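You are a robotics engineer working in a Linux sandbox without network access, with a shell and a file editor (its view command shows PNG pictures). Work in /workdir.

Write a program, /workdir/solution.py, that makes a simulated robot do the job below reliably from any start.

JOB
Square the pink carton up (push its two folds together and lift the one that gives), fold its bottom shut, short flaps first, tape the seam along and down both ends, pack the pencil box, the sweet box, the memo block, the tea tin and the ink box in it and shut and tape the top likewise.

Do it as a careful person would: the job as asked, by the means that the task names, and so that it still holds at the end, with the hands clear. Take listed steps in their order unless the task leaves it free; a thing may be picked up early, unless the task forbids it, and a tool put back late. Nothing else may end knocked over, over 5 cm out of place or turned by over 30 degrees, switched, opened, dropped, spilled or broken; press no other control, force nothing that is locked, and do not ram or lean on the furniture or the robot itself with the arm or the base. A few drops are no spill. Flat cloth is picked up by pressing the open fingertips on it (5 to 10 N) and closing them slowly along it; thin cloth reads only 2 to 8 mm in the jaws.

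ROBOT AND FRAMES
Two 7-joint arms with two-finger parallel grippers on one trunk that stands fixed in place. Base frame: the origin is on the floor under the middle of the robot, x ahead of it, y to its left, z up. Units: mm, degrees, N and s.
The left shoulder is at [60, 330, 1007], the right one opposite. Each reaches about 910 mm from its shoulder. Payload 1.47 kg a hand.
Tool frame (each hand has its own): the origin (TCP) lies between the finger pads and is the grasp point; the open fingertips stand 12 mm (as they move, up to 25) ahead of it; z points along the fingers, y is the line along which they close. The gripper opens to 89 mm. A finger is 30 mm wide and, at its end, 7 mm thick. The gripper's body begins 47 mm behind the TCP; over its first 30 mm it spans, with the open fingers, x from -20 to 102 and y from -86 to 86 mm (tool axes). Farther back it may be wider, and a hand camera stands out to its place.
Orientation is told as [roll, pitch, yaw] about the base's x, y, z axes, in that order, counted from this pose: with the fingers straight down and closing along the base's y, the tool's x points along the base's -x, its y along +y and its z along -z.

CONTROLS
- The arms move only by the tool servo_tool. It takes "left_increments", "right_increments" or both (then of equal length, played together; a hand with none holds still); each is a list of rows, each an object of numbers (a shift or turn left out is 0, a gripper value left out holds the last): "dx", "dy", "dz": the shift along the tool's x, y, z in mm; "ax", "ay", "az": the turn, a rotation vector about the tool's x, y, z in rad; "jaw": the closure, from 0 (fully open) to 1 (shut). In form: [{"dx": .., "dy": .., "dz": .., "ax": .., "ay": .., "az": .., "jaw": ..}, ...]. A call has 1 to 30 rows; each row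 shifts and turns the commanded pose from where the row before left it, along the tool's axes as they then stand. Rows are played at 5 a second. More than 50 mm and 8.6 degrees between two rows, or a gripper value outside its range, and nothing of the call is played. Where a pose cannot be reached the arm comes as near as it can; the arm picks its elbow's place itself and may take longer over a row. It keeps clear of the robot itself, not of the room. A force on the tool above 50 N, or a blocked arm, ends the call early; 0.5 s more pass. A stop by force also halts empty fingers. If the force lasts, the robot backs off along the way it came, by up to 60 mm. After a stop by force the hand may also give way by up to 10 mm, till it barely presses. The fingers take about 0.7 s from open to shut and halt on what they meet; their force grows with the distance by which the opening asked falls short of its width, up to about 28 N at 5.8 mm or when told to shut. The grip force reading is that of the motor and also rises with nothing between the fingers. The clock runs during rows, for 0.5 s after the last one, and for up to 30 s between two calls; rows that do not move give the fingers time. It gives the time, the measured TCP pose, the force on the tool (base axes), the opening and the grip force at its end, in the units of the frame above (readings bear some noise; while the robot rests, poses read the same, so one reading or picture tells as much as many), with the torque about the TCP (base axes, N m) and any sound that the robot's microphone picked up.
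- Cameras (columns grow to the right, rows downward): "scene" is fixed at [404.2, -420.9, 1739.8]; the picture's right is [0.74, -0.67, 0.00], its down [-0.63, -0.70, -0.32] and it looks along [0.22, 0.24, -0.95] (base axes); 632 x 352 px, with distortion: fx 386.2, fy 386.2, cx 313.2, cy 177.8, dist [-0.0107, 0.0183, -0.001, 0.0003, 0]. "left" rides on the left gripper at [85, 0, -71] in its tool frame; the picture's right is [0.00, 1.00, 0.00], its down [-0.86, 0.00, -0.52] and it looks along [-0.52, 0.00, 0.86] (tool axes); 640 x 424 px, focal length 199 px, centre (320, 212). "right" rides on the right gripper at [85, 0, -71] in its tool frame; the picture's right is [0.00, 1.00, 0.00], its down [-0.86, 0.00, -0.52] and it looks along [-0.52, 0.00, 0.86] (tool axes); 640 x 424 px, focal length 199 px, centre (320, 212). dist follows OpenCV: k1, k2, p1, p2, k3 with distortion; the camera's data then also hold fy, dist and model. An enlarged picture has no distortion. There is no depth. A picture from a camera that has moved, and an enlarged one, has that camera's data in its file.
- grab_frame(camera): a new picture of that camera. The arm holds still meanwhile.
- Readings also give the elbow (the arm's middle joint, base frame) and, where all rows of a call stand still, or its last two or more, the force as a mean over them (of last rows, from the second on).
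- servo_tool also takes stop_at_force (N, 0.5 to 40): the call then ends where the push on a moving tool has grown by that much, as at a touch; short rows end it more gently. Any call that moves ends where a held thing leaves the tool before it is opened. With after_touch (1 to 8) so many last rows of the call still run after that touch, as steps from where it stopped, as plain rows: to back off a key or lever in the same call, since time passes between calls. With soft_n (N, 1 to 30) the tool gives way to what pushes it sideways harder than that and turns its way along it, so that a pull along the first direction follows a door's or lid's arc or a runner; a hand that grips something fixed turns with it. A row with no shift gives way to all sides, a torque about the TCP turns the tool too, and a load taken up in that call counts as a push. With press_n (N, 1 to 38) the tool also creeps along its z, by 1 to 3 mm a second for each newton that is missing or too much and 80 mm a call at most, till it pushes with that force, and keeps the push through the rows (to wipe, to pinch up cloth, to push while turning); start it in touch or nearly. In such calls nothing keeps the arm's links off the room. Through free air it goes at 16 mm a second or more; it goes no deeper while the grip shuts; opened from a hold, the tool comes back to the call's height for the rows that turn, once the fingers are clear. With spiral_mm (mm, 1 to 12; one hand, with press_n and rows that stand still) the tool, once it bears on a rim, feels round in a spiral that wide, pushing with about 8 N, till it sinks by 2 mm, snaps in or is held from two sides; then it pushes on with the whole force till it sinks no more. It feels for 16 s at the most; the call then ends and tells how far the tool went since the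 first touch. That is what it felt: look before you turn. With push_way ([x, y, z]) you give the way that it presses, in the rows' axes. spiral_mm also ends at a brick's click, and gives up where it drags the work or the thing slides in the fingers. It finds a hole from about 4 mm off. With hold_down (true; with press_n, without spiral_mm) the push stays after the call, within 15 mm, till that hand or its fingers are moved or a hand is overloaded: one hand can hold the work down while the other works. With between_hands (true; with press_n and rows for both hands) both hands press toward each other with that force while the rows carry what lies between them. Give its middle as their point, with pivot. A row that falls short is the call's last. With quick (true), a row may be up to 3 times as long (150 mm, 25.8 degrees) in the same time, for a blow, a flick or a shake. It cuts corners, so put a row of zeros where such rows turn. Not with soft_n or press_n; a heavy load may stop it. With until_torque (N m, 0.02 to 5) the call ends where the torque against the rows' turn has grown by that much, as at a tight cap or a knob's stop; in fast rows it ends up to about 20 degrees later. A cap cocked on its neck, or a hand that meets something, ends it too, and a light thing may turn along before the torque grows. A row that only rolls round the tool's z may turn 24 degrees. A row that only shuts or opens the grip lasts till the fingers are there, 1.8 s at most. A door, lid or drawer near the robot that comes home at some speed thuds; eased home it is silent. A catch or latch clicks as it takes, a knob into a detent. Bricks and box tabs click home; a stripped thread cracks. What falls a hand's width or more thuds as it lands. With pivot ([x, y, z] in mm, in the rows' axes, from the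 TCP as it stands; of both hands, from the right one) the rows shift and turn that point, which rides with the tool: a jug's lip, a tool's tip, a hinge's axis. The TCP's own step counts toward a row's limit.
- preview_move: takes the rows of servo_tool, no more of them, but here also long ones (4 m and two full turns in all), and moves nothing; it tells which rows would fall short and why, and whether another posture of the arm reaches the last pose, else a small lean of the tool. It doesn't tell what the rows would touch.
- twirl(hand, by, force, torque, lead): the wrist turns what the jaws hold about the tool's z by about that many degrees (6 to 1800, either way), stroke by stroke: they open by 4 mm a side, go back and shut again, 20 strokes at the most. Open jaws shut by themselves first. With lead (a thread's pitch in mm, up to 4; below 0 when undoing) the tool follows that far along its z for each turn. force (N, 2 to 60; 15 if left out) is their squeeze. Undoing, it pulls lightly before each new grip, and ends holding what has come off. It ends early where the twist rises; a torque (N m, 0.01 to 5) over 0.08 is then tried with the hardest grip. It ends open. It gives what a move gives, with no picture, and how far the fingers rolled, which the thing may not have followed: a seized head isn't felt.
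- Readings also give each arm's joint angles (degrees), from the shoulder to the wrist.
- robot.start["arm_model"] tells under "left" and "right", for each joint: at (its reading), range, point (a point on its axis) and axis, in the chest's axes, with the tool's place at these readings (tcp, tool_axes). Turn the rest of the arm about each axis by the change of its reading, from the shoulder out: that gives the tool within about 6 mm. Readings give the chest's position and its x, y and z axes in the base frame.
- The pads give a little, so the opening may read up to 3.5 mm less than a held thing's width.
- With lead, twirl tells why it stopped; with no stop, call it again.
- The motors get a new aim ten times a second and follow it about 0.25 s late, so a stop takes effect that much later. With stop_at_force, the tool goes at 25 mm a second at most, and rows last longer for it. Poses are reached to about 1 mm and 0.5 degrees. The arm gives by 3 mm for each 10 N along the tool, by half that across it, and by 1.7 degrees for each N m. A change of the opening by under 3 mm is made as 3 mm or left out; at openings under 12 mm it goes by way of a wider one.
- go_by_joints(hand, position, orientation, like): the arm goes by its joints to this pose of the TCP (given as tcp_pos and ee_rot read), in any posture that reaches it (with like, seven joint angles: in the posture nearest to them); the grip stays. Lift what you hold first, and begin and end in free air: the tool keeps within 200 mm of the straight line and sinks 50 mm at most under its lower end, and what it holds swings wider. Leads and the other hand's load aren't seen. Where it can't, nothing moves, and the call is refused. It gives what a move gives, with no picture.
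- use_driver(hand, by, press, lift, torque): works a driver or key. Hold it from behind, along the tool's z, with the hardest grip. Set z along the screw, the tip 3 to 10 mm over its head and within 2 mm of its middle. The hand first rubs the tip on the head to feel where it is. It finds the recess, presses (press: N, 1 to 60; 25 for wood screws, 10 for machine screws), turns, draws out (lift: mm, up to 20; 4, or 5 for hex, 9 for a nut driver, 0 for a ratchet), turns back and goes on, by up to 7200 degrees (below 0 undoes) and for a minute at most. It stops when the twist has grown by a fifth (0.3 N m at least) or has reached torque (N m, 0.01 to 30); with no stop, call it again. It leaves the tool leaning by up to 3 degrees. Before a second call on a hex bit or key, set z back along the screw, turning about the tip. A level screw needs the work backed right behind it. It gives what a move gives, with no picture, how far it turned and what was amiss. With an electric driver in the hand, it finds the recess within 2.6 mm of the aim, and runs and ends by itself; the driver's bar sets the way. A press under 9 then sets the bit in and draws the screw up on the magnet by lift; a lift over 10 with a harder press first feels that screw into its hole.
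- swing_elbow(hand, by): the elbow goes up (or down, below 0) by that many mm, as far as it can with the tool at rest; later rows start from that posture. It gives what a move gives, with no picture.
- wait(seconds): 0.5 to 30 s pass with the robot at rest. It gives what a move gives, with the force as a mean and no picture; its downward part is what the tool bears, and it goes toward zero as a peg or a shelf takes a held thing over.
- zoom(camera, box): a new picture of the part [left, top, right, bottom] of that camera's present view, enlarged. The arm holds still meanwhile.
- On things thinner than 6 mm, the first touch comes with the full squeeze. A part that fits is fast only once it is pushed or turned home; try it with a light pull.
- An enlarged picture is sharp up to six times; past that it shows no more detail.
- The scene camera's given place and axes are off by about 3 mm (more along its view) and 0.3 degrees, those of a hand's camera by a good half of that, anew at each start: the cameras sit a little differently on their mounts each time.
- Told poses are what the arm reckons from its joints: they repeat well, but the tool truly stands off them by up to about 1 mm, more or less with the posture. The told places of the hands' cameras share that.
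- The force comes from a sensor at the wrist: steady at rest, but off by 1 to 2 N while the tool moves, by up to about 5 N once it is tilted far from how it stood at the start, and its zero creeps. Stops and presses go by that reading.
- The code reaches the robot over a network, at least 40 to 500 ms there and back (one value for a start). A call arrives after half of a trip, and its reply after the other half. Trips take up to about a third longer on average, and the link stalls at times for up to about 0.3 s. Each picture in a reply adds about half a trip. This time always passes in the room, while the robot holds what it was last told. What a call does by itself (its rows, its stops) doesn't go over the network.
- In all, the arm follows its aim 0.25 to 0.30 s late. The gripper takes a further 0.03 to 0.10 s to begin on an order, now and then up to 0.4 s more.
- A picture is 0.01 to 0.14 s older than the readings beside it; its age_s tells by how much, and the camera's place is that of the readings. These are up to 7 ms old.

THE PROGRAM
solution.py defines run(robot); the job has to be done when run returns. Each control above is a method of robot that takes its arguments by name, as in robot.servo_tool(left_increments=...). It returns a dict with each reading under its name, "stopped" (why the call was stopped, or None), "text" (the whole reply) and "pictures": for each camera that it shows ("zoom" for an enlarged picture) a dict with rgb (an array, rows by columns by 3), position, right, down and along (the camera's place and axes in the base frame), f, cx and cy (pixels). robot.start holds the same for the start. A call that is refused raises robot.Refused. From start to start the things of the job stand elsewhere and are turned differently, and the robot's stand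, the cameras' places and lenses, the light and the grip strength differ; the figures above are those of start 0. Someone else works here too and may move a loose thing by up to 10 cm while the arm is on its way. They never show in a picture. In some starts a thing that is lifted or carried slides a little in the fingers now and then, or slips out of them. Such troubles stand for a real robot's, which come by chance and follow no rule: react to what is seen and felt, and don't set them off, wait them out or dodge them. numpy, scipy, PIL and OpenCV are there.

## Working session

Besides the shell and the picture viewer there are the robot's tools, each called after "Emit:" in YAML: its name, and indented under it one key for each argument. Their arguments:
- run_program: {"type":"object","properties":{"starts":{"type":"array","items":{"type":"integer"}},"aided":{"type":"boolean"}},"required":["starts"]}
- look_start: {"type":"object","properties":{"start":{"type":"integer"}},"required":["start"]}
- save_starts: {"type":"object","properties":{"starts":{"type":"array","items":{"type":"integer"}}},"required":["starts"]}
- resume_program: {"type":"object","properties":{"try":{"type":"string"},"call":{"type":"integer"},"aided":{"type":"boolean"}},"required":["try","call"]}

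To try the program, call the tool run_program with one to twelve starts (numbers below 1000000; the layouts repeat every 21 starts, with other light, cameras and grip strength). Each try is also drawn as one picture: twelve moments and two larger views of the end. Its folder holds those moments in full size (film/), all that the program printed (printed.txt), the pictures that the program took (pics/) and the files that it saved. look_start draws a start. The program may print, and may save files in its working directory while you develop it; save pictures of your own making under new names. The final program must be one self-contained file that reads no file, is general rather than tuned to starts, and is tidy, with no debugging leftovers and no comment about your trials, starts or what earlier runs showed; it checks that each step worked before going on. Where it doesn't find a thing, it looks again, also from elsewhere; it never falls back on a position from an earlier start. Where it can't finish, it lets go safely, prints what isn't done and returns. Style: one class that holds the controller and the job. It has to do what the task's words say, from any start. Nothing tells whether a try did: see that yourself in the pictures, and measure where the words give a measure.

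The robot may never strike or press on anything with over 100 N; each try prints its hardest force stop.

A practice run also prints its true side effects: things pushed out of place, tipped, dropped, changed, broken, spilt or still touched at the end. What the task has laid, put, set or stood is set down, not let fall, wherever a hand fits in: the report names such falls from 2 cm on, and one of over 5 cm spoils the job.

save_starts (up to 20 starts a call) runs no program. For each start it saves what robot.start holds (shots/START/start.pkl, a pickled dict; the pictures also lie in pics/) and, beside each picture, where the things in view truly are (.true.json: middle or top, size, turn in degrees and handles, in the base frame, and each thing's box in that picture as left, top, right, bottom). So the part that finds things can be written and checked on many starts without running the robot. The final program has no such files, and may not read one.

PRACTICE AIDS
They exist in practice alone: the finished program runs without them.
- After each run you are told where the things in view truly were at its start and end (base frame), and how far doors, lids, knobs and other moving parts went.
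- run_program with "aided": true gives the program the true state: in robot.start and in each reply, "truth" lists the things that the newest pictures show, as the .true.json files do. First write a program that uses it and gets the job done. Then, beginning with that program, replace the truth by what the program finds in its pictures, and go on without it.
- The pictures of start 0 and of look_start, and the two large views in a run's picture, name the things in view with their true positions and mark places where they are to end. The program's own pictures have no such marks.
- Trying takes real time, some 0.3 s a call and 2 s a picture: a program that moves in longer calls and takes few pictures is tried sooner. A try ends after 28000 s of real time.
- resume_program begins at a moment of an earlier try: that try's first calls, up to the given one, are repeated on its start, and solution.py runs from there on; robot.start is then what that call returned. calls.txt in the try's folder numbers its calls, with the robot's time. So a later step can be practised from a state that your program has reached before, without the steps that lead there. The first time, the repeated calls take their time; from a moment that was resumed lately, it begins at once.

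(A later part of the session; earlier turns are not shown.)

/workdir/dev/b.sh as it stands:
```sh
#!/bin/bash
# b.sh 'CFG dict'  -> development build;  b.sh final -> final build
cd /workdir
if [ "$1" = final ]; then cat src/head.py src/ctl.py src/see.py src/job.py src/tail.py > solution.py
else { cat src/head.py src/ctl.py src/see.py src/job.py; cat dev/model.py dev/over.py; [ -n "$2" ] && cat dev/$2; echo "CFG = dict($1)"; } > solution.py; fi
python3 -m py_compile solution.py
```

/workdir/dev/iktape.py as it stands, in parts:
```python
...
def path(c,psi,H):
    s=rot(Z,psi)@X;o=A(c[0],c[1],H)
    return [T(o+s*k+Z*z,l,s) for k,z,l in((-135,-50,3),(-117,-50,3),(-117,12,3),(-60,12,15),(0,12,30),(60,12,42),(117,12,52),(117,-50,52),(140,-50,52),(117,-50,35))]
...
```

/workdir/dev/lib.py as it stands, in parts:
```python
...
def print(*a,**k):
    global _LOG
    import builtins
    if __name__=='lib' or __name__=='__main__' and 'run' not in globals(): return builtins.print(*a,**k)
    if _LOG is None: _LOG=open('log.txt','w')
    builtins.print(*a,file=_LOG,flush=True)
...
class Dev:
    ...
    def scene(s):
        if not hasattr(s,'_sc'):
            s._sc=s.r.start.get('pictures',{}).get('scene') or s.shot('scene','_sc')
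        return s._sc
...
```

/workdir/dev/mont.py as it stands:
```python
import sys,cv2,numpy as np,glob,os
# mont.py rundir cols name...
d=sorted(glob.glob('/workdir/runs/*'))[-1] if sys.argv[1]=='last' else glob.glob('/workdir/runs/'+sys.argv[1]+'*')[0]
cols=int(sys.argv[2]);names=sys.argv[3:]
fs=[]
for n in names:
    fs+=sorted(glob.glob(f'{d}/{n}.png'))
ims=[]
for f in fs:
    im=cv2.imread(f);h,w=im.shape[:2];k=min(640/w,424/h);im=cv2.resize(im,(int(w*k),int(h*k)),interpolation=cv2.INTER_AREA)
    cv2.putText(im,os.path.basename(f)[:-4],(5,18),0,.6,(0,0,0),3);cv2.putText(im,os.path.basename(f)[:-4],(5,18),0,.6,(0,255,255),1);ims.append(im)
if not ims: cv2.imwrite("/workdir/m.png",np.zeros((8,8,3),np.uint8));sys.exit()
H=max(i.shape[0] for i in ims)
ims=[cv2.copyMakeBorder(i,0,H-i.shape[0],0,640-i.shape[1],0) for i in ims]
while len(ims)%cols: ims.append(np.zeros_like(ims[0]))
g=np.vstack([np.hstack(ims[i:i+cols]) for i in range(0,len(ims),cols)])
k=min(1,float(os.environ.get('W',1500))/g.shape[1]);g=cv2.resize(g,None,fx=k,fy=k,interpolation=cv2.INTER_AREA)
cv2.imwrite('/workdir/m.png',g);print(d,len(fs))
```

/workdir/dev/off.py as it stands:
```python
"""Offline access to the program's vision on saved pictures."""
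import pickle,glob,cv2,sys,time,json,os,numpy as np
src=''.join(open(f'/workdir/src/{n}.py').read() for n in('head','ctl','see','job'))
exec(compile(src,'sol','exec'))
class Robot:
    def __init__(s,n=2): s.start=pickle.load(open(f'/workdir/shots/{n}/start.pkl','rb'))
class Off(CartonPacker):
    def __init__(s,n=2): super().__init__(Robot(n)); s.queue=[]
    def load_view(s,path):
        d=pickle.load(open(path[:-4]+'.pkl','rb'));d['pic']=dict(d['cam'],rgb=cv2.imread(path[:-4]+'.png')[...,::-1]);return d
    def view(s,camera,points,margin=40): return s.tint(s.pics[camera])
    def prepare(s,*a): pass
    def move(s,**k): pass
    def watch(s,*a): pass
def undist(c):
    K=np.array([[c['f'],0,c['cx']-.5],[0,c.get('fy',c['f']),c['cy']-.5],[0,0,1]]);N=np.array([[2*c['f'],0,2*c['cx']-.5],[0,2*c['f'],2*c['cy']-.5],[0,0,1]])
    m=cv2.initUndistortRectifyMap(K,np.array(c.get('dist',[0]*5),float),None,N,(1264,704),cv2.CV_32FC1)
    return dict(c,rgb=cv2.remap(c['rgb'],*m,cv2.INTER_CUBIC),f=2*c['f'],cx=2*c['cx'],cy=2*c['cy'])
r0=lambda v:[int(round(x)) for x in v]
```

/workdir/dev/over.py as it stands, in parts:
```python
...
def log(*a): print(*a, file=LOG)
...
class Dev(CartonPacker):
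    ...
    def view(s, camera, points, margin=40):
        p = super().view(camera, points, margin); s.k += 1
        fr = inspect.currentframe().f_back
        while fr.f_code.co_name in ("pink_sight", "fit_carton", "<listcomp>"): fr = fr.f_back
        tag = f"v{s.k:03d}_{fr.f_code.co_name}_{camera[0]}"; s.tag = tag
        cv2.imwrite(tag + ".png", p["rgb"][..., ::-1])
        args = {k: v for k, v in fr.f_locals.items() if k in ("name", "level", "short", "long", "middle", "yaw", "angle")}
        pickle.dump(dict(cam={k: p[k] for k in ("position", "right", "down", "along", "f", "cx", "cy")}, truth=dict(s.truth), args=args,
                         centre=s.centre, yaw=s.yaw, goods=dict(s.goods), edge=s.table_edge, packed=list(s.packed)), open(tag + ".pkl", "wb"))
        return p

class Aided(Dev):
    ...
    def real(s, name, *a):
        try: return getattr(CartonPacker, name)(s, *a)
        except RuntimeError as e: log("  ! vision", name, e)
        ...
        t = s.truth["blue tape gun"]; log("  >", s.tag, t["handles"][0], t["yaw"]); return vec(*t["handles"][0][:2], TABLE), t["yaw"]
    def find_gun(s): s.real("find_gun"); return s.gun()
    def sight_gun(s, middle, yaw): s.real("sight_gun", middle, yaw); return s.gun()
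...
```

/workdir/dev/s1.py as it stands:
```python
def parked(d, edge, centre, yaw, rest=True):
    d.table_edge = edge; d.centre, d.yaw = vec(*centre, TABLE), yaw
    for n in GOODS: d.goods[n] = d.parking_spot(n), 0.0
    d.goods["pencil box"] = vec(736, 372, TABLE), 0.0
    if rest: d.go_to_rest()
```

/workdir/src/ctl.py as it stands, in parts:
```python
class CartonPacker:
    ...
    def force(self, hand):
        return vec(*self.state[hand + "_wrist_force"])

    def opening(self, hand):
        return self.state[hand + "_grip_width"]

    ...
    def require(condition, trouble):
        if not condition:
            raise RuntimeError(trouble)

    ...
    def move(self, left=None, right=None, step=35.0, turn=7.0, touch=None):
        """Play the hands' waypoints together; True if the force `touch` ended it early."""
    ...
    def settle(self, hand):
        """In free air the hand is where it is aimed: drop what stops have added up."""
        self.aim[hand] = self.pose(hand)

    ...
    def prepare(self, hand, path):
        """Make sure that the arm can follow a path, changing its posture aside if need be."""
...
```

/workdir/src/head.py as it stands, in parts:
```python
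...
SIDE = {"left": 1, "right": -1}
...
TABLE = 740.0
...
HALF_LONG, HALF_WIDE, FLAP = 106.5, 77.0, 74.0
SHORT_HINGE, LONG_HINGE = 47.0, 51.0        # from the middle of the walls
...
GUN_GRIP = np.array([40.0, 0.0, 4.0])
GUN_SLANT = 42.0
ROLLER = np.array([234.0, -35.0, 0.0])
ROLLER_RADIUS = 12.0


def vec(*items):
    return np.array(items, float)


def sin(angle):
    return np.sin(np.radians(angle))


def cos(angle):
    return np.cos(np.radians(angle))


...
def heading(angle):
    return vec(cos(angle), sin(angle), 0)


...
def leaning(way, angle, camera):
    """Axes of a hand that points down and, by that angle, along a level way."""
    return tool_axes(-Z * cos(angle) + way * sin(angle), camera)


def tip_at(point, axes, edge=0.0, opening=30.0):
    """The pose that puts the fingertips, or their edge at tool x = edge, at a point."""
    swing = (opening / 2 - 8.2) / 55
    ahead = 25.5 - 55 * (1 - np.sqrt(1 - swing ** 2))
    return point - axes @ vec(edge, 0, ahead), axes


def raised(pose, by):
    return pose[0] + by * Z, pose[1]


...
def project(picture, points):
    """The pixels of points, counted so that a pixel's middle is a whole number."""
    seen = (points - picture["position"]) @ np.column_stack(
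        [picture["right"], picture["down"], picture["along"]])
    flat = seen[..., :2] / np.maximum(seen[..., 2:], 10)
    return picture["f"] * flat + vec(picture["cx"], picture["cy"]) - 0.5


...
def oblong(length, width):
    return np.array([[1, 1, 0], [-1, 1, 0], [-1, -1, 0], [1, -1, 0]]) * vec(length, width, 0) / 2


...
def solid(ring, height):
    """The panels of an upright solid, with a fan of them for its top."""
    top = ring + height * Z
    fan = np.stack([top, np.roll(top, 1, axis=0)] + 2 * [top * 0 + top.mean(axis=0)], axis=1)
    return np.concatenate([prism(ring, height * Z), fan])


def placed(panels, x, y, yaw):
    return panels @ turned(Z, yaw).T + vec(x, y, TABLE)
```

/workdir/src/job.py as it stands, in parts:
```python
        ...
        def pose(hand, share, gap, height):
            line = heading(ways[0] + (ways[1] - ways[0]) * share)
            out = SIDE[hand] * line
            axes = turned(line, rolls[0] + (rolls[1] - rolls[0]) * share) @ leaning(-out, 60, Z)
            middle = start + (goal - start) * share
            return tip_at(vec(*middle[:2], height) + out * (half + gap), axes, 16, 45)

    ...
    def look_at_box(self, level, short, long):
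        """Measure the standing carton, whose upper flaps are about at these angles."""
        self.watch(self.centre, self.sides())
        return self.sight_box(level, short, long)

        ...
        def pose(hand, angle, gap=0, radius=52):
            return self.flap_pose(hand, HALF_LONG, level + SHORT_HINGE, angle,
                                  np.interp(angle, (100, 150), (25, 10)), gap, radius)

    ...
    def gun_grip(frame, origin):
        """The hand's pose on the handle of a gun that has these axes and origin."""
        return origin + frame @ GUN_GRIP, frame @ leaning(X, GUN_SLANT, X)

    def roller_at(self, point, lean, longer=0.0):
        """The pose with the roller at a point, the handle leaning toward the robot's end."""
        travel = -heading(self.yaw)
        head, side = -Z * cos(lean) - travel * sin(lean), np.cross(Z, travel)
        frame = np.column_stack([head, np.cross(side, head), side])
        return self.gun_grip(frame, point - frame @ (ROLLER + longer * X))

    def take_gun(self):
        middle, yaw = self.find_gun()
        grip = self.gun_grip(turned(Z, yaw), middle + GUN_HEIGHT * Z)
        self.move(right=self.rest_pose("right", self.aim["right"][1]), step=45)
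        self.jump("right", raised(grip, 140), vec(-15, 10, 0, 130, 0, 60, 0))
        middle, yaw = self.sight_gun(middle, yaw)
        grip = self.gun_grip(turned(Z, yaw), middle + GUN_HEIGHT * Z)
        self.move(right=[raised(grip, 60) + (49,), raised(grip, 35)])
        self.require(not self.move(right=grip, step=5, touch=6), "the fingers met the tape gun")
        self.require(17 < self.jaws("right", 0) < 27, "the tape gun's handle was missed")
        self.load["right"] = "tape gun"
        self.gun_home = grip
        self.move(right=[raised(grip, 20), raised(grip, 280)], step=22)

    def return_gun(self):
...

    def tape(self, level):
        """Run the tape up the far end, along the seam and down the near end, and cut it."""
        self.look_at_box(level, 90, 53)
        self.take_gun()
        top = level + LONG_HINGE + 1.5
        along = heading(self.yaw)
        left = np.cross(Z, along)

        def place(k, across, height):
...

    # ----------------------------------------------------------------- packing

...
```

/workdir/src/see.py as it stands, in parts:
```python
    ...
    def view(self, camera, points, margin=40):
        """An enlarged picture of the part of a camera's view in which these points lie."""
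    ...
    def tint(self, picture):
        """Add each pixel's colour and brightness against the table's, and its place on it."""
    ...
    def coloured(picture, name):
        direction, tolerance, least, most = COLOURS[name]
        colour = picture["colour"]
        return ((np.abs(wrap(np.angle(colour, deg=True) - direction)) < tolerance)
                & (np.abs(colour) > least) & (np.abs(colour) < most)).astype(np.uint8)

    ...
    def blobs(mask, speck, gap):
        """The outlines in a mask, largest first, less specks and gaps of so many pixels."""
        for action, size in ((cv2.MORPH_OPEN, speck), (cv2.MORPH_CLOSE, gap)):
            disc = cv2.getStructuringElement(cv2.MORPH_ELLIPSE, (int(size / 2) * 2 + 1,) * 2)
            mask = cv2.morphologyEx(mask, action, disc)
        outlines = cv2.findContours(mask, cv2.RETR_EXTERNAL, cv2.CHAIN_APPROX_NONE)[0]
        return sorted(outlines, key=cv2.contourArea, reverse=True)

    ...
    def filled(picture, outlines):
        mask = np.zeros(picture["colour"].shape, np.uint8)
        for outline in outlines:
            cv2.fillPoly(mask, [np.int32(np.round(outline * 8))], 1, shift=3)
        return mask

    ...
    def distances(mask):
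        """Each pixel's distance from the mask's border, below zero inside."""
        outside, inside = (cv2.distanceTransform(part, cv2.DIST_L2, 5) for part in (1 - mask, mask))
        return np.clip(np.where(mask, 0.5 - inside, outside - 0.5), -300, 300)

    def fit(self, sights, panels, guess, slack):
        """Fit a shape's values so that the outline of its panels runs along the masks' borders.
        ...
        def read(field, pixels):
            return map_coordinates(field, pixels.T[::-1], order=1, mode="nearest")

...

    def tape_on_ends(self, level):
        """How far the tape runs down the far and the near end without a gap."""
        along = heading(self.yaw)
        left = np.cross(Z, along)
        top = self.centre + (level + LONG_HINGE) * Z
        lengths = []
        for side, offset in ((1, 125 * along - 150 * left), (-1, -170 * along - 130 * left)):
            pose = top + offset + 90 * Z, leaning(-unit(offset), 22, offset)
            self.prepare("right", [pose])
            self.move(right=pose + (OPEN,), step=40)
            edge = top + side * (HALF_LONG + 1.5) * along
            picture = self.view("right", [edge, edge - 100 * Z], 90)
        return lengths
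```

```bash
cd /workdir
python3 - <<'E'
import re
s=open('src/job.py').read()
a=s.index('    def tape(self, level):')
b=s.index('    # ----------------------------------------------------------------- packing')
new='''    def gun_give(self, lean):
        """How far the roller gives, in mm for each N, as a matrix in the base's axes."""
        frame = self.gun_axes(lean)
        return frame @ np.diag([0.5, 1.7, 1.7]) @ frame.T

    def roller_force(self, lean):
        """The force on the roller: the reading less that of the gun in free air."""
        upright, leant = self.gun_tare
        return self.force("right") - upright - (leant - upright) * (lean - 3) / 52

    def press_roller(self, point, lean, normal, push):
        """Bring the roller to a point of a surface, and learn from the force where that lies."""
        give = self.gun_give(lean) @ normal
        self.move(right=self.roller_at(point + self.drift - push * give, lean), step=4, turn=2)
        excess = self.roller_force(lean) @ normal - push
        if excess > 0 or self.opening("right") < 24:
            self.drift = self.drift + normal * (normal @ give) * np.clip(0.8 * excess, -2.5, 4)
        return push + excess

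    def meet_surface(self, point, lean, normal, push):
        for _ in range(14):
            if abs(self.press_roller(point, lean, normal, push) - push) < 1.2:
                return
        raise RuntimeError("the roller does not bear on the carton")

    def tape(self, level):
        """Run the tape up the far end, along the seam and down the near end, and cut it."""
        self.look_at_box(level, 90, 53)
        self.take_gun()
        top = level + LONG_HINGE + 1.5
        along = heading(self.yaw)
        left = np.cross(Z, along)

        def place(k, height, across=0.0):
            return self.centre - k * along + across * left + (top + height) * Z

        # How far the roller stands from the hand is felt on the table.
        aside = vec(*place(-60, 0, -230)[:2], TABLE + ROLLER_RADIUS)
        self.gun_tare = []
        for lean, height in ((55, 170), (3, 45)):
            self.move(right=self.roller_at(aside + height * Z, lean))
            self.gun_tare.insert(0, self.force("right"))
            self.sight_held_gun()
        self.settle("right")
        self.require(self.move(right=self.roller_at(aside - 18 * Z, 3), step=3, touch=2.5),
                     "the tape gun did not touch the table")
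        self.gun_slide = self.pose("right")[0][2] - self.roller_at(aside, 3)[0][2] + 1
        self.move(right=self.roller_at(aside + 60 * Z, 3))
        self.settle("right")
        self.drift = np.zeros(3)

        def gun(k, height, lean, across=0.0):
            return self.roller_at(place(k, height, across) + self.drift, lean)

        astride = leaning(heading(self.yaw - 30), 35, Z)
        beside = leaning(-left, 55, Z)

        def hold(height, opening=62):
            return tip_at(place(50, height), astride, -16, 62) + (opening,)

        def anchor(height, across=58):
            return tip_at(place(10, height, across), beside, -16, 62)

        self.prepare("left", [hold(130)[:2], hold(0)[:2], anchor(50, 90), anchor(0)])
        self.move(left=[hold(130, 80), hold(44, 80)])
        self.move(left=[hold(30, 75), hold(15, 66), hold(0), hold(-13)], step=5)
        self.require(self.force("left")[2] > 8, "the long flaps were missed")

        end = HALF_LONG + 1.5 + ROLLER_RADIUS
        self.move(right=[gun(-end - 22, -55, 3, -170), gun(-end - 22, -55, 3), gun(-end - 8, -55, 3)])
        self.drift = 6 * along
        self.meet_surface(place(-end, -55), 3, along, WALL_PUSH)
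        for height in (-42, -29, -16, -4):
            self.press_roller(place(-end, height), 3, along, WALL_PUSH)
        self.move(right=[gun(11 - end, 7.5, 3), gun(18 - end, 8, 3)], step=2)
        for k in (-100, -92, -80, -65):
            self.press_roller(place(k, ROLLER_RADIUS), 3, Z, TOP_PUSH)
        self.sight_held_gun()
        self.move(left=[hold(30), anchor(50, 90), anchor(15)], step=20)
        self.move(left=anchor(-12), step=3)
        self.meet_surface(place(-65, ROLLER_RADIUS), 3, Z, TOP_PUSH)
        for k in np.linspace(-50, 100, 11):
            self.press_roller(place(k, ROLLER_RADIUS), 55 + (k - 100) * 52 / 165, Z, TOP_PUSH)
        for k in np.arange(102, 128, 2.0):
            aim = place(k, ROLLER_RADIUS) + self.drift - self.gun_give(55) @ Z * TOP_PUSH
            self.move(right=self.roller_at(aim, 55))
            if self.roller_force(55)[2] < 2.5:
                break
        self.require(self.roller_force(55)[2] < 2.5, "the roller did not pass the near edge")
        self.drift = self.drift - along * (k - end + 9)
        self.meet_surface(place(end, -5), 55, -along, WALL_PUSH)
        for height in (-15, -28, -41, -55):
            self.press_roller(place(end, height), 55, -along, WALL_PUSH)
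        self.sight_held_gun()
        self.move(right=gun(end - 6, -52, 35), turn=2)
        self.move(right=gun(end + 8, -52, 30), step=3, turn=2)
        self.move(right=[gun(end + 40, -50, 30), gun(end + 30, 0, 25, -170), gun(0, 40, 3, -260)],
                  step=25)
        self.move(left=[anchor(10), anchor(90, 130), anchor(130, 280)], step=15)
        self.sight_held_gun()
        self.return_gun()
        self.tape_on_ends(level)

'''
s=s[:a]+new+s[b:]
s=s.replace('''    def roller_at(self, point, lean, longer=0.0):
        """The pose with the roller at a point, the handle leaning toward the robot's end."""
        travel = -heading(self.yaw)
        head, side = -Z * cos(lean) - travel * sin(lean), np.cross(Z, travel)
        frame = np.column_stack([head, np.cross(side, head), side])
        return self.gun_grip(frame, point - frame @ (ROLLER + longer * X))
''','''    def gun_axes(self, lean):
        """The gun's axes over the seam, its handle leaning toward the robot's end."""
        travel = -heading(self.yaw)
        head, side = -Z * cos(lean) - travel * sin(lean), np.cross(Z, travel)
        return np.column_stack([head, np.cross(side, head), side])

    def roller_at(self, point, lean):
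        """The hand's pose that puts the roller at a point."""
        frame = self.gun_axes(lean)
        return self.gun_grip(frame, point - frame @ (ROLLER + self.gun_slide * X))
''')
s=s.replace('''        self.gun_home = grip
        self.move(right=[raised(grip, 20), raised(grip, 280)], step=22)
''','''        self.gun_home, self.gun_slide = grip, 0.0
        self.sight_held_gun()
        self.move(right=[raised(grip, 20), raised(grip, 280)], step=22)
        self.sight_held_gun()
''')
open('src/job.py','w').write(s)
h=open('src/head.py').read()
h=h.replace("ROLLER_RADIUS = 12.0\n","ROLLER_RADIUS = 12.0\nWALL_PUSH, TOP_PUSH = 6.5, 8.0              # N; tape only sticks under a firm roller\n")
open('src/head.py','w').write(h)
v=open('src/see.py').read()
v=v.replace('''    def tape_on_ends(self''','''    def sight_held_gun(self):
        position, axes = self.pose("right")
        self.view("right", position + np.array([[0, 0, 0], [150, 0, 150], [60, 0, 200]]) @ axes.T, 150)

    def tape_on_ends(self''')
open('src/see.py','w').write(v)
o=open('dev/over.py').read()
o=o.replace('''    def find_gun(s): s.real''','''    def sight_held_gun(s):
        s.real("sight_held_gun"); t = s.truth["blue tape gun"]; p, R = s.pose("right"); G = R @ leaning(X, GUN_SLANT, X).T
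        log("  >", s.tag, "handle", np.round(G.T @ (t["handles"][0] - p) + GUN_GRIP, 0), "centre", np.round(G.T @ (t["centre"] - p) + GUN_GRIP, 0))
    def press_roller(s, point, lean, normal, push):
        f = super().press_roller(point, lean, normal, push); a = heading(s.yaw)
        log(f"     k{-(point - s.centre) @ a:.0f} z{point[2]:.0f} lean{lean:.0f} f{f:.1f} drift {-s.drift @ a:.1f} {s.drift[2]:.1f} w{s.opening('right'):.1f}"); return f
    def find_gun(s): s.real''')
o=o.replace('''centre=s.centre, yaw=s.yaw, goods=dict(s.goods), edge=''','''centre=s.centre, yaw=s.yaw, poses={h: s.pose(h) for h in SIDE}, goods=dict(s.goods), edge=''')
open('dev/over.py','w').write(o)
E
dev/b.sh '**{"from":5}, to=5, call=121, setup=lambda d: parked(d,496,(612,-43),-15,False)' s1.py
```

```text
(no output)
```

Emit:
resume_program:
  try: "035"
  call: 121
  aided: true

```text
refused: try: one of 027_start2, 028_start2, 029_start2, 030_start2, 031_start2, 032_start2, 033_start2, 034_start2, 035_start2, 036_start2, 037_start2, 038_start2
```

Emit:
resume_program:
  try: "035_start2"
  call: 121
  aided: true

```text
start 2: the program ran to its end; ended at 503 s after 90 calls; force stops 0; side effects: none; picture: runs/039_start2/film.png
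truly, at the start (base frame, mm): pink carton middle [630.0, -36.0, 742.0], turned -84.0 degrees; pencil box middle [842.0, 185.0, 751.0], turned 14.0 degrees; pink carton inside top [586.0, -41.0, 818.0], turned -84.0 degrees; sweet box middle [531.0, 186.0, 753.0], turned 8.0 degrees; memo block middle [824.0, 79.0, 755.0], turned -78.0 degrees; tea tin middle [704.0, 294.0, 759.0], turned -9.0 degrees; ink box middle [801.0, 277.0, 760.0], turned -114.0 degrees; pink carton back bottom flap middle [558.0, -195.0, 751.0], turned to 0.0 degrees (shut 90.0, open 0.0); pink carton front bottom flap middle [542.0, -46.0, 742.0], turned to 0.0 degrees (shut 90.0, open 0.0); pink carton left bottom flap middle [543.0, -16.0, 748.0], turned to 0.0 degrees (shut 90.0, open 0.0); pink carton back wall middle [647.0, -185.0, 751.0], turned to 178.0 degrees (shut 90.0, open 0.0); pink carton left wall middle [627.0, -6.0, 748.0], turned to 2.0 degrees (shut 90.0, open 0.0); pink carton back top flap middle [735.0, -176.0, 751.0], turned to 0.0 degrees (shut 90.0, open 0.0); pink carton left top flap middle [711.0, 3.0, 748.0], turned to 0.0 degrees (shut 90.0, open 0.0); pink carton front top flap middle [719.0, -27.0, 742.0], turned to 0.0 degrees (shut 90.0, open 0.0)
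truly, at the end (base frame, mm): pink carton middle [596.0, -120.0, 866.0], turned -15.0 degrees; pencil box middle [736.0, 372.0, 751.0], turned 0.0 degrees; pink carton inside top [616.0, -45.0, 911.0], turned -15.0 degrees; sweet box middle [610.0, 451.0, 753.0], turned 0.0 degrees; memo block middle [690.0, 449.0, 755.0], turned -90.0 degrees; tea tin middle [758.0, 450.0, 759.0], turned -29.0 degrees; ink box middle [535.0, 451.0, 760.0], turned -90.0 degrees; pink carton front bottom flap middle [606.0, -83.0, 917.0], turned to 90.3 degrees (shut 90.0, open 0.0); pink carton back bottom flap middle [628.0, -8.0, 917.0], turned to 90.3 degrees (shut 90.0, open 0.0); pink carton back wall middle [638.0, 28.0, 866.0], turned to 90.7 degrees (shut 90.0, open 0.0); pink carton left bottom flap middle [550.0, -28.0, 913.0], turned to 90.0 degrees (shut 90.0, open 0.0); pink carton right bottom flap middle [683.0, -63.0, 913.0], turned to 90.0 degrees (shut 90.0, open 0.0); pink carton left wall middle [514.0, -18.0, 866.0], turned to 89.3 degrees (shut 90.0, open 0.0); pink carton right wall middle [720.0, -73.0, 866.0], turned to 89.3 degrees (shut 90.0, open 0.0); pink carton front top flap middle [596.0, -119.0, 778.0], turned to 0.6 degrees (shut 90.0, open 0.0); pink carton back top flap middle [637.0, 28.0, 778.0], turned to 0.8 degrees (shut 90.0, open 0.0)
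truly, parts that move: pink carton back bottom flap turns from 90 (shut) to 0 (open) degrees: 0 at the start, 0 to 90.3 on the way, 90.3 at the end; pink carton front bottom flap turns from 90 (shut) to 0 (open) degrees: 0 at the start, -0.1 to 90.3 on the way, 90.3 at the end; pink carton left bottom flap turns from 90 (shut) to 0 (open) degrees: 0 at the start, 0 to 143.3 on the way, 90 at the end; pink carton back wall turns from 90 (shut) to 0 (open) degrees: 178 at the start, 45 to 178 on the way, 90.7 at the end; pink carton left wall turns from 90 (shut) to 0 (open) degrees: 2 at the start, 2 to 135 on the way, 89.3 at the end; pink carton back top flap turns from 90 (shut) to 0 (open) degrees: 0 at the start, -0.3 to 1 on the way, 0.8 at the end; pink carton left top flap turns from 90 (shut) to 0 (open) degrees: 0 at the start, 0 to 0 on the way, 0 at the end; pink carton front top flap turns from 90 (shut) to 0 (open) degrees: 0 at the start, -0.2 to 1 on the way, 0.6 at the end
DONE
```

```bash
cd /workdir && grep -vE "press_roller:[0-9]+ R .*w[0-9]+/[0-9]+$" runs/039*/log.txt | sed 's/, /,/g' | cut -c1-130; python3 dev/mont.py last 3 '*held_gun*' '*tape_on*' '*end_z'
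```

```text
== STAGE 5 tape the bottom after call 124  centre [612,-43,740] yaw -15
125 t327 watch:955 LR L[0,0,0] R[0,0,0] w89/88
  > v003_sight_box_r [612,-43] -15.0 tube88 B[l89 r89 f52 b52] T[l0 r-0 f0 b1]  e[0,-3]-2.1 [90,49,90,52] q0.87
  > v004_find_gun_s [597.0,-488.0,769.0] 5.0
130 t331 take_gun:1232 R L[0,0,0] R[0,0,0] w89/88
131 t334 take_gun:1233 r L[0,0,0] R[-1,0,0] w89/88
  > v005_sight_gun_r [597.0,-488.0,769.0] 5.0
133 t336 take_gun:1236 R L[0,0,0] R[-1,0,1] w89/50
134 t339 take_gun:1237 R L[0,0,0] R[-1,0,1] w89/50
135 t340 take_gun:1238 R L[0,0,0] R[-1,0,2] w89/22
  > v006_sight_held_gun_r handle [ 0.  1. -1.] centre [94. 18. -0.]
137 t344 take_gun:1242 R L[0,0,0] R[-1,0,-4] w89/22
  > v007_sight_held_gun_r handle [ 1.  1. -0.] centre [94. 18.  0.]
139 t348 tape:1294 R L[0,0,0] R[-1,0,-4] w89/22
  > v008_sight_held_gun_r handle [1. 0. 1.] centre [95. 17.  1.]
141 t352 tape:1294 R L[0,0,0] R[0,0,-3] w89/22
  > v009_sight_held_gun_r handle [3. 1. 1.] centre [96. 17.  1.]
143 t356 tape:1298 R L[0,0,1] R[-1,0,-2] w89/22 STOP row 17 (right hand): 
144 t358 tape:1301 R L[0,0,0] R[0,0,-5] w89/22
145 t363 tape:1318 L L[0,0,0] R[-1,0,-4] w80/22
146 t367 tape:1319 L L[-2,2,17] R[-1,0,-4] w62/22
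147 t370 tape:1323 R L[0,0,14] R[-1,0,-4] w64/22
     k-120 z864 lean3 f3.1 drift -1.8 0.0 w22.1
     k-120 z864 lean3 f4.1 drift 1.5 0.0 w22.1
     k-120 z864 lean3 f5.4 drift 3.0 0.0 w22.1
151 t376 press_roller:1267 R L[0,0,15] R[5,-2,-4] w64/22 | heard: rip
     k-120 z876 lean3 f5.6 drift 4.2 0.0 w22.5
152 t378 press_roller:1267 R L[0,0,15] R[5,-2,-4] w64/22 | heard: rip
     k-120 z890 lean3 f5.8 drift 5.1 0.0 w22.5
153 t379 press_roller:1267 R L[-1,1,15] R[6,-2,-4] w64/22 | heard: rip
     k-120 z902 lean3 f6.7 drift 4.9 0.0 w22.5
     k-120 z914 lean3 f6.5 drift 4.9 0.0 w22.5
155 t384 tape:1328 R L[0,1,15] R[0,0,3] w64/22 | heard: rip
     k-100 z930 lean3 f6.7 drift 4.9 -0.5 w22.1
     k-92 z930 lean3 f6.8 drift 4.9 -1.0 w22.1
158 t388 press_roller:1267 R L[0,0,14] R[0,0,4] w64/22 | heard: rip
     k-80 z930 lean3 f7.9 drift 4.9 -1.0 w22.1
159 t390 press_roller:1267 R L[0,0,14] R[1,0,5] w64/22 | heard: rip
     k-65 z930 lean3 f8.3 drift 4.9 -0.9 w22.1
  > v010_sight_held_gun_r handle [2. 0. 1.] centre [96. 18.  1.]
161 t392 tape:1332 L L[0,0,0] R[0,0,-2] w62/22 STOP row 3 (left hand): the held thing left the tool; the commanded pose is
162 t395 tape:1332 LR L[0,0,1] R[0,1,4] w62/22
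163 t398 tape:1333 L L[-2,2,16] R[0,0,4] w63/22
     k-65 z930 lean3 f7.0 drift 4.9 -1.3 w22.1
165 t402 press_roller:1267 R L[-1,0,16] R[0,0,4] w63/22 | heard: rip
     k-50 z930 lean8 f7.3 drift 4.9 -1.6 w22.1
166 t404 press_roller:1267 R L[-2,1,16] R[0,0,5] w63/22 | heard: rip
     k-35 z930 lean12 f8.8 drift 4.9 -1.3 w22.1
167 t407 press_roller:1267 R L[-1,0,16] R[0,0,4] w63/22 | heard: rip
     k-20 z930 lean17 f7.7 drift 4.9 -1.4 w22.1
     k-5 z930 lean22 f8.0 drift 4.9 -1.4 w22.1
169 t412 press_roller:1267 R L[-2,1,16] R[0,0,4] w63/22 | heard: rip
     k10 z930 lean27 f7.7 drift 4.9 -1.6 w22.1
170 t415 press_roller:1267 R L[-2,1,16] R[0,0,4] w63/22 | heard: rip
     k25 z930 lean31 f7.4 drift 4.9 -2.0 w22.1
171 t417 press_roller:1267 R L[-2,1,16] R[0,0,4] w63/22 | heard: rip
     k40 z930 lean36 f8.0 drift 4.9 -2.0 w22.1
172 t420 press_roller:1267 R L[-2,1,16] R[0,0,4] w63/22 | heard: rip
     k55 z930 lean41 f7.6 drift 4.9 -2.3 w22.1
173 t422 press_roller:1267 R L[-2,1,16] R[0,0,5] w63/22 | heard: rip
     k70 z930 lean46 f8.5 drift 4.9 -1.8 w22.1
174 t424 press_roller:1267 R L[-2,1,16] R[0,0,5] w63/22 | heard: rip
     k85 z930 lean50 f8.5 drift 4.9 -1.4 w22.1
     k100 z930 lean55 f9.2 drift 4.9 -0.1 w22.1
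176 t428 tape:1339 R L[-2,1,16] R[-3,1,1] w63/22
177 t429 tape:1339 R L[-2,1,16] R[-3,1,1] w63/22
178 t430 tape:1339 R L[-2,1,16] R[-4,1,-2] w63/22
179 t431 press_roller:1267 R L[-2,1,16] R[-4,1,-3] w63/22 | heard: rip
     k120 z914 lean55 f2.9 drift -2.3 -0.1 w22.1
     k120 z914 lean55 f4.3 drift -3.9 -0.1 w22.1
     k120 z914 lean55 f5.5 drift -4.6 -0.1 w22.1
     k120 z904 lean55 f5.7 drift -5.2 -0.1 w22.1
183 t436 press_roller:1267 R L[0,0,16] R[-7,2,-3] w63/22 | heard: rip
     k120 z890 lean55 f6.1 drift -5.5 -0.1 w22.1
184 t438 press_roller:1267 R L[0,0,16] R[-6,2,-3] w63/22 | heard: rip
     k120 z878 lean55 f5.7 drift -6.1 -0.1 w22.5
     k120 z864 lean55 f6.8 drift -5.9 -0.1 w22.5
  > v011_sight_held_gun_r handle [1. 1. 1.] centre [95. 16.  2.]
187 t443 tape:1348 R L[2,-1,15] R[-10,3,1] w63/22 | heard: snap
188 t445 tape:1349 R L[1,0,16] R[-1,0,-3] w63/22
189 t450 tape:1350 R L[1,0,15] R[-1,0,-4] w63/22
190 t452 tape:1352 L L[0,0,0] R[-1,0,-4] w62/22 STOP row 4 (left hand): the held thing left the tool; the commanded pose is
191 t456 tape:1352 LR L[0,0,0] R[0,0,-4] w62/22
  > v012_sight_held_gun_r handle [2. 1. 0.] centre [96. 17.  1.]
193 t464 return_gun:1247 R L[0,0,0] R[-1,0,-4] w62/22
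194 t466 return_gun:1248 R L[-1,0,0] R[0,0,-1] w62/22 STOP row 8 (right hand): 
195 t469 return_gun:1250 R L[-1,0,1] R[-1,0,1] w62/49
196 t471 return_gun:1251 R L[-1,0,0] R[-1,0,1] w62/49
197 t475 go_to_rest:396 l L[0,-1,-1] R[-1,0,1] w62/49
198 t479 go_to_rest:396 r L[0,-1,-1] R[0,0,0] w62/49
199 t482 tape_on_ends:776 R L[0,-1,-1] R[-1,0,0] w62/89
201 t486 prepare:390 R L[-1,-1,-1] R[0,0,0] w62/89
202 t489 prepare:391 r L[0,-1,-1] R[0,0,1] w62/89
203 t492 tape_on_ends:776 R L[0,-1,-1] R[0,0,1] w62/88
205 t495 prepare:390 R L[-1,-1,0] R[0,0,0] w62/89
206 t498 prepare:391 r L[0,-1,-1] R[0,0,0] w62/89
207 t501 watch:955 LR L[-1,0,0] R[-1,0,0] w89/89
  > 15end front[596,-120,866] yaw-15 tilt90 in[616,-45,911] tube89 B[l90 r90 f90 b90] T[l0 r-0 f1 b1] 
== DONE
/workdir/runs/039_start2 10
```

View /workdir/m.png

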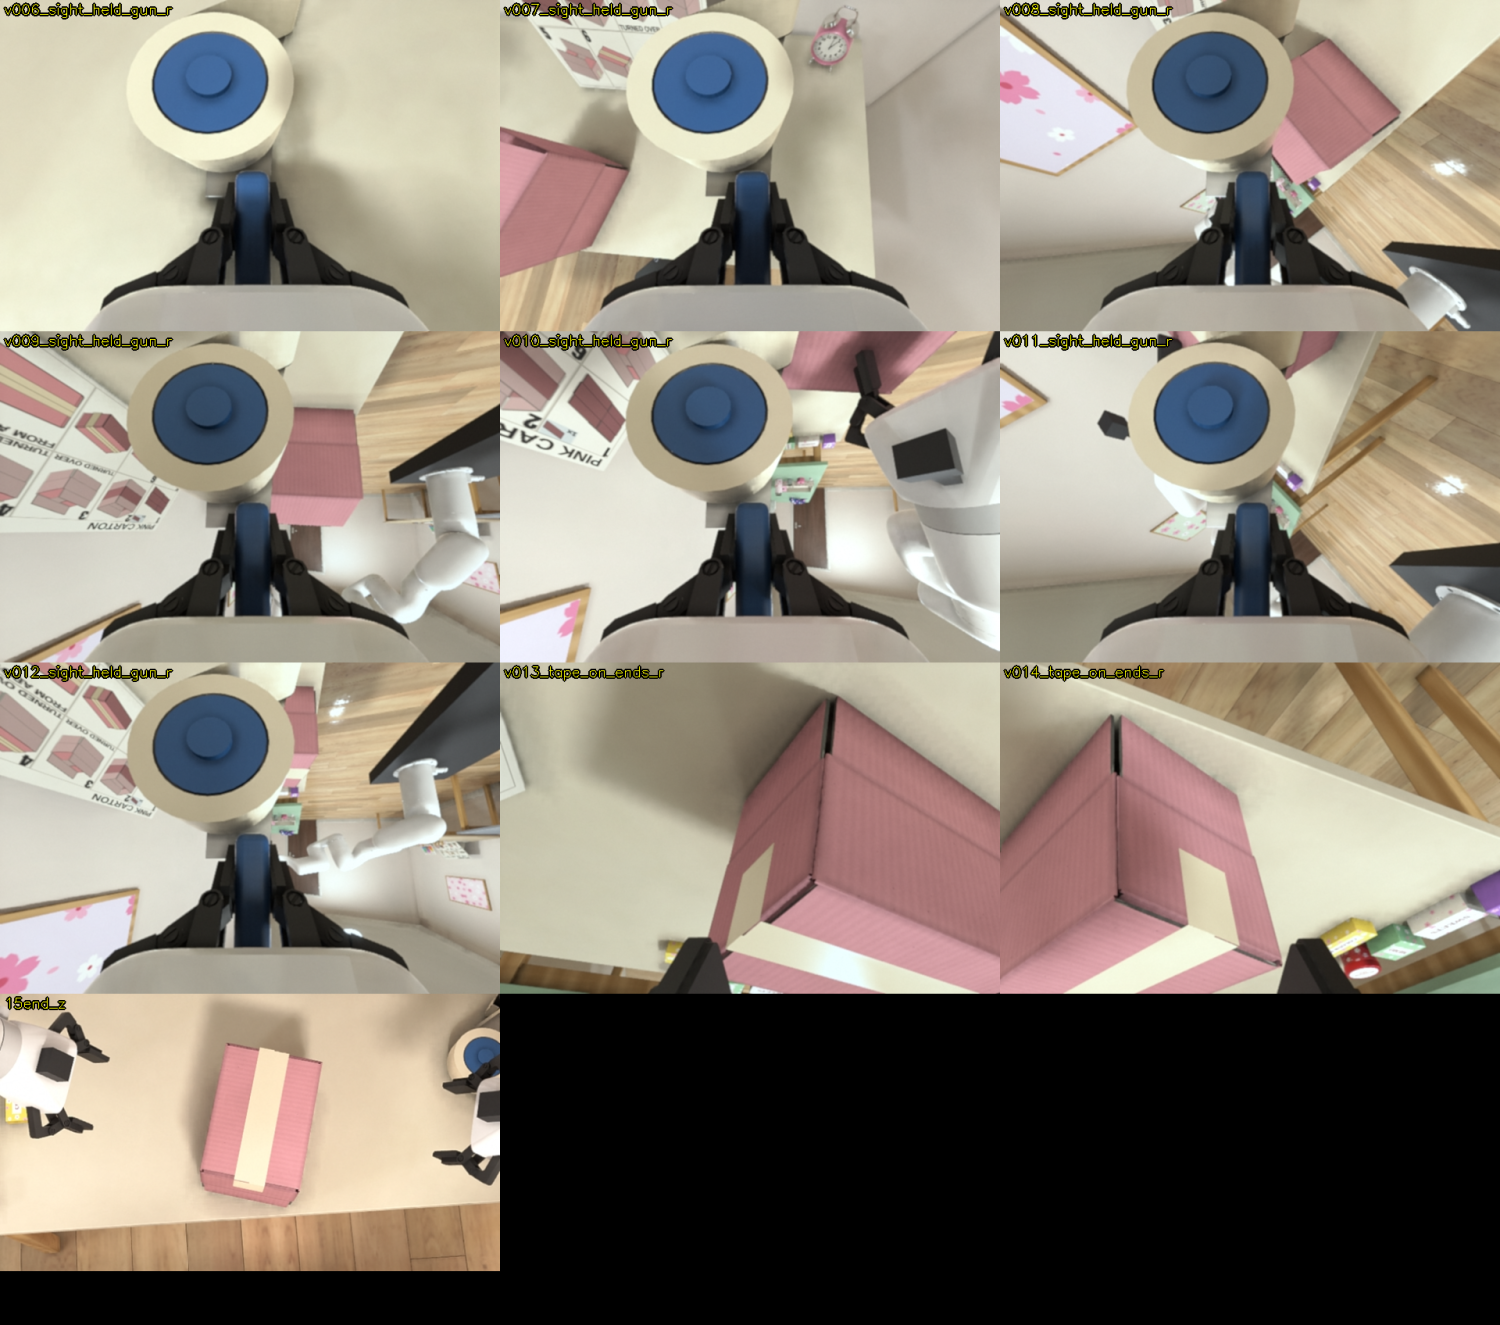

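```bash
cd /workdir
python3 dev/mont.py last 2 'v004*' 'v005*'; python3 - <<'E'
import json,glob
for n in range(20):
    t=json.load(open(glob.glob(f'/workdir/shots/{n}/pics/*scene.true.json')[0]))
    t=t if isinstance(t,list) else t.get('things',t)
    for x in t:
        if 'gun' in x['name']: print(n,x['handles'][0],x['yaw'],x.get('box'))
E
```

```text
/workdir/runs/039_start2 2
5 [588.0, -573.0, 769.0] 11.0 [431, 100, 491, 208]
7 [575.0, -544.0, 769.0] 2.0 [425, 70, 482, 155]
12 [597.0, -523.0, 769.0] 23.0 [314, 74, 393, 119]
15 [607.0, -706.0, 769.0] 11.0 [351, 111, 399, 153]
18 [623.0, -625.0, 769.0] 14.0 [321, 279, 424, 355]
```

View /workdir/m.png

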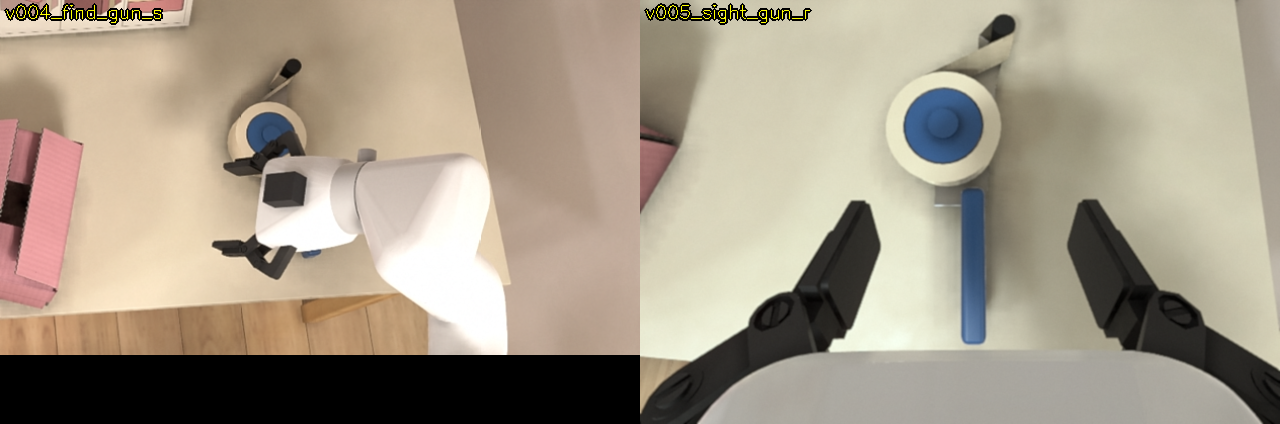

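```bash
cd /workdir && cat > /tmp/g.py <<'E'
import sys;sys.path.insert(0,'/workdir/dev')
from off import *
o=Off(2)
R=glob.glob('/workdir/runs/039*')[0]
def fine(r): return r*np.array([heading(a) for a in range(0,360,10)])
sights=[];frames=[]
for k in('v005','v006'):
    d=o.load_view(glob.glob(f'{R}/{k}*.png')[0]);p=o.tint(d['pic']);t=d['truth']['blue tape gun']
    m=o.coloured(p,'tape gun');bl=o.blobs(m,3,5)
    print([cv2.contourArea(b) for b in bl],p['rgb'].shape,p['f'])
    sights.append((p,o.filled(p,bl[:2]),1.0))
    c=p['colour'][sights[-1][1]>0];print(np.percentile(np.angle(c,deg=True),[2,50,98]),np.percentile(abs(c),[2,50,98]))
def panels(v):
    r,hz,hu,hv,top,u0,u1,w,x,y,yaw=v
    P=np.concatenate([solid(fine(r)+vec(hu,hv,hz),.5),solid(oblong(u1-u0,w)+vec((u0+u1)/2,0,-top),2*top)])
    return placed(P+29*Z,x,y,yaw)
g=[38,24,129,27,15,-61,70,20,597,-488,5]
v,q=o.fit(sights[:1],panels,g,vec(5,.1,5,5,.1,9,9,5,.3,.3,.3));print(v.round(1),q)
def hub(v):
    r,hz,hu,hv=v
    return placed(solid(fine(r)+vec(hu,hv,hz),.5)+29*Z,597,-488,5)
v,q=o.fit(sights,hub,g[:4],20);print(v.round(1),q)
ims=[]
for p,m,_ in sights:
    im=p['rgb'][...,::-1].copy();im[(o.distances(m)>0)&(o.distances(m)<1.2)]=(0,255,0)
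    for P in project(p,panels(g)): cv2.polylines(im,[np.int32(P*8)],True,(0,0,255),1,shift=3)
    ims.append(cv2.resize(im,(720,477)))
cv2.imwrite('m.png',np.hstack(ims))
E
python3 /tmp/g.py
```

```text
[4213.5, 2926.5] (424, 640, 3) 253.8
[124.49175415 130.79211426 132.94727478] [0.43214152 0.59936458 0.67584995]
[13943.5, 5184.5] (424, 640, 3) 199.6
[122.12779572 131.22798157 133.30772888] [0.42143963 0.65172225 0.69814313]
[  35.6   24.   128.8   27.3   15.   -58.    67.6   17.4  597.  -489.1
    5.2] 1.0
[ 35.4  25.6 128.   26.5] 1.0
```

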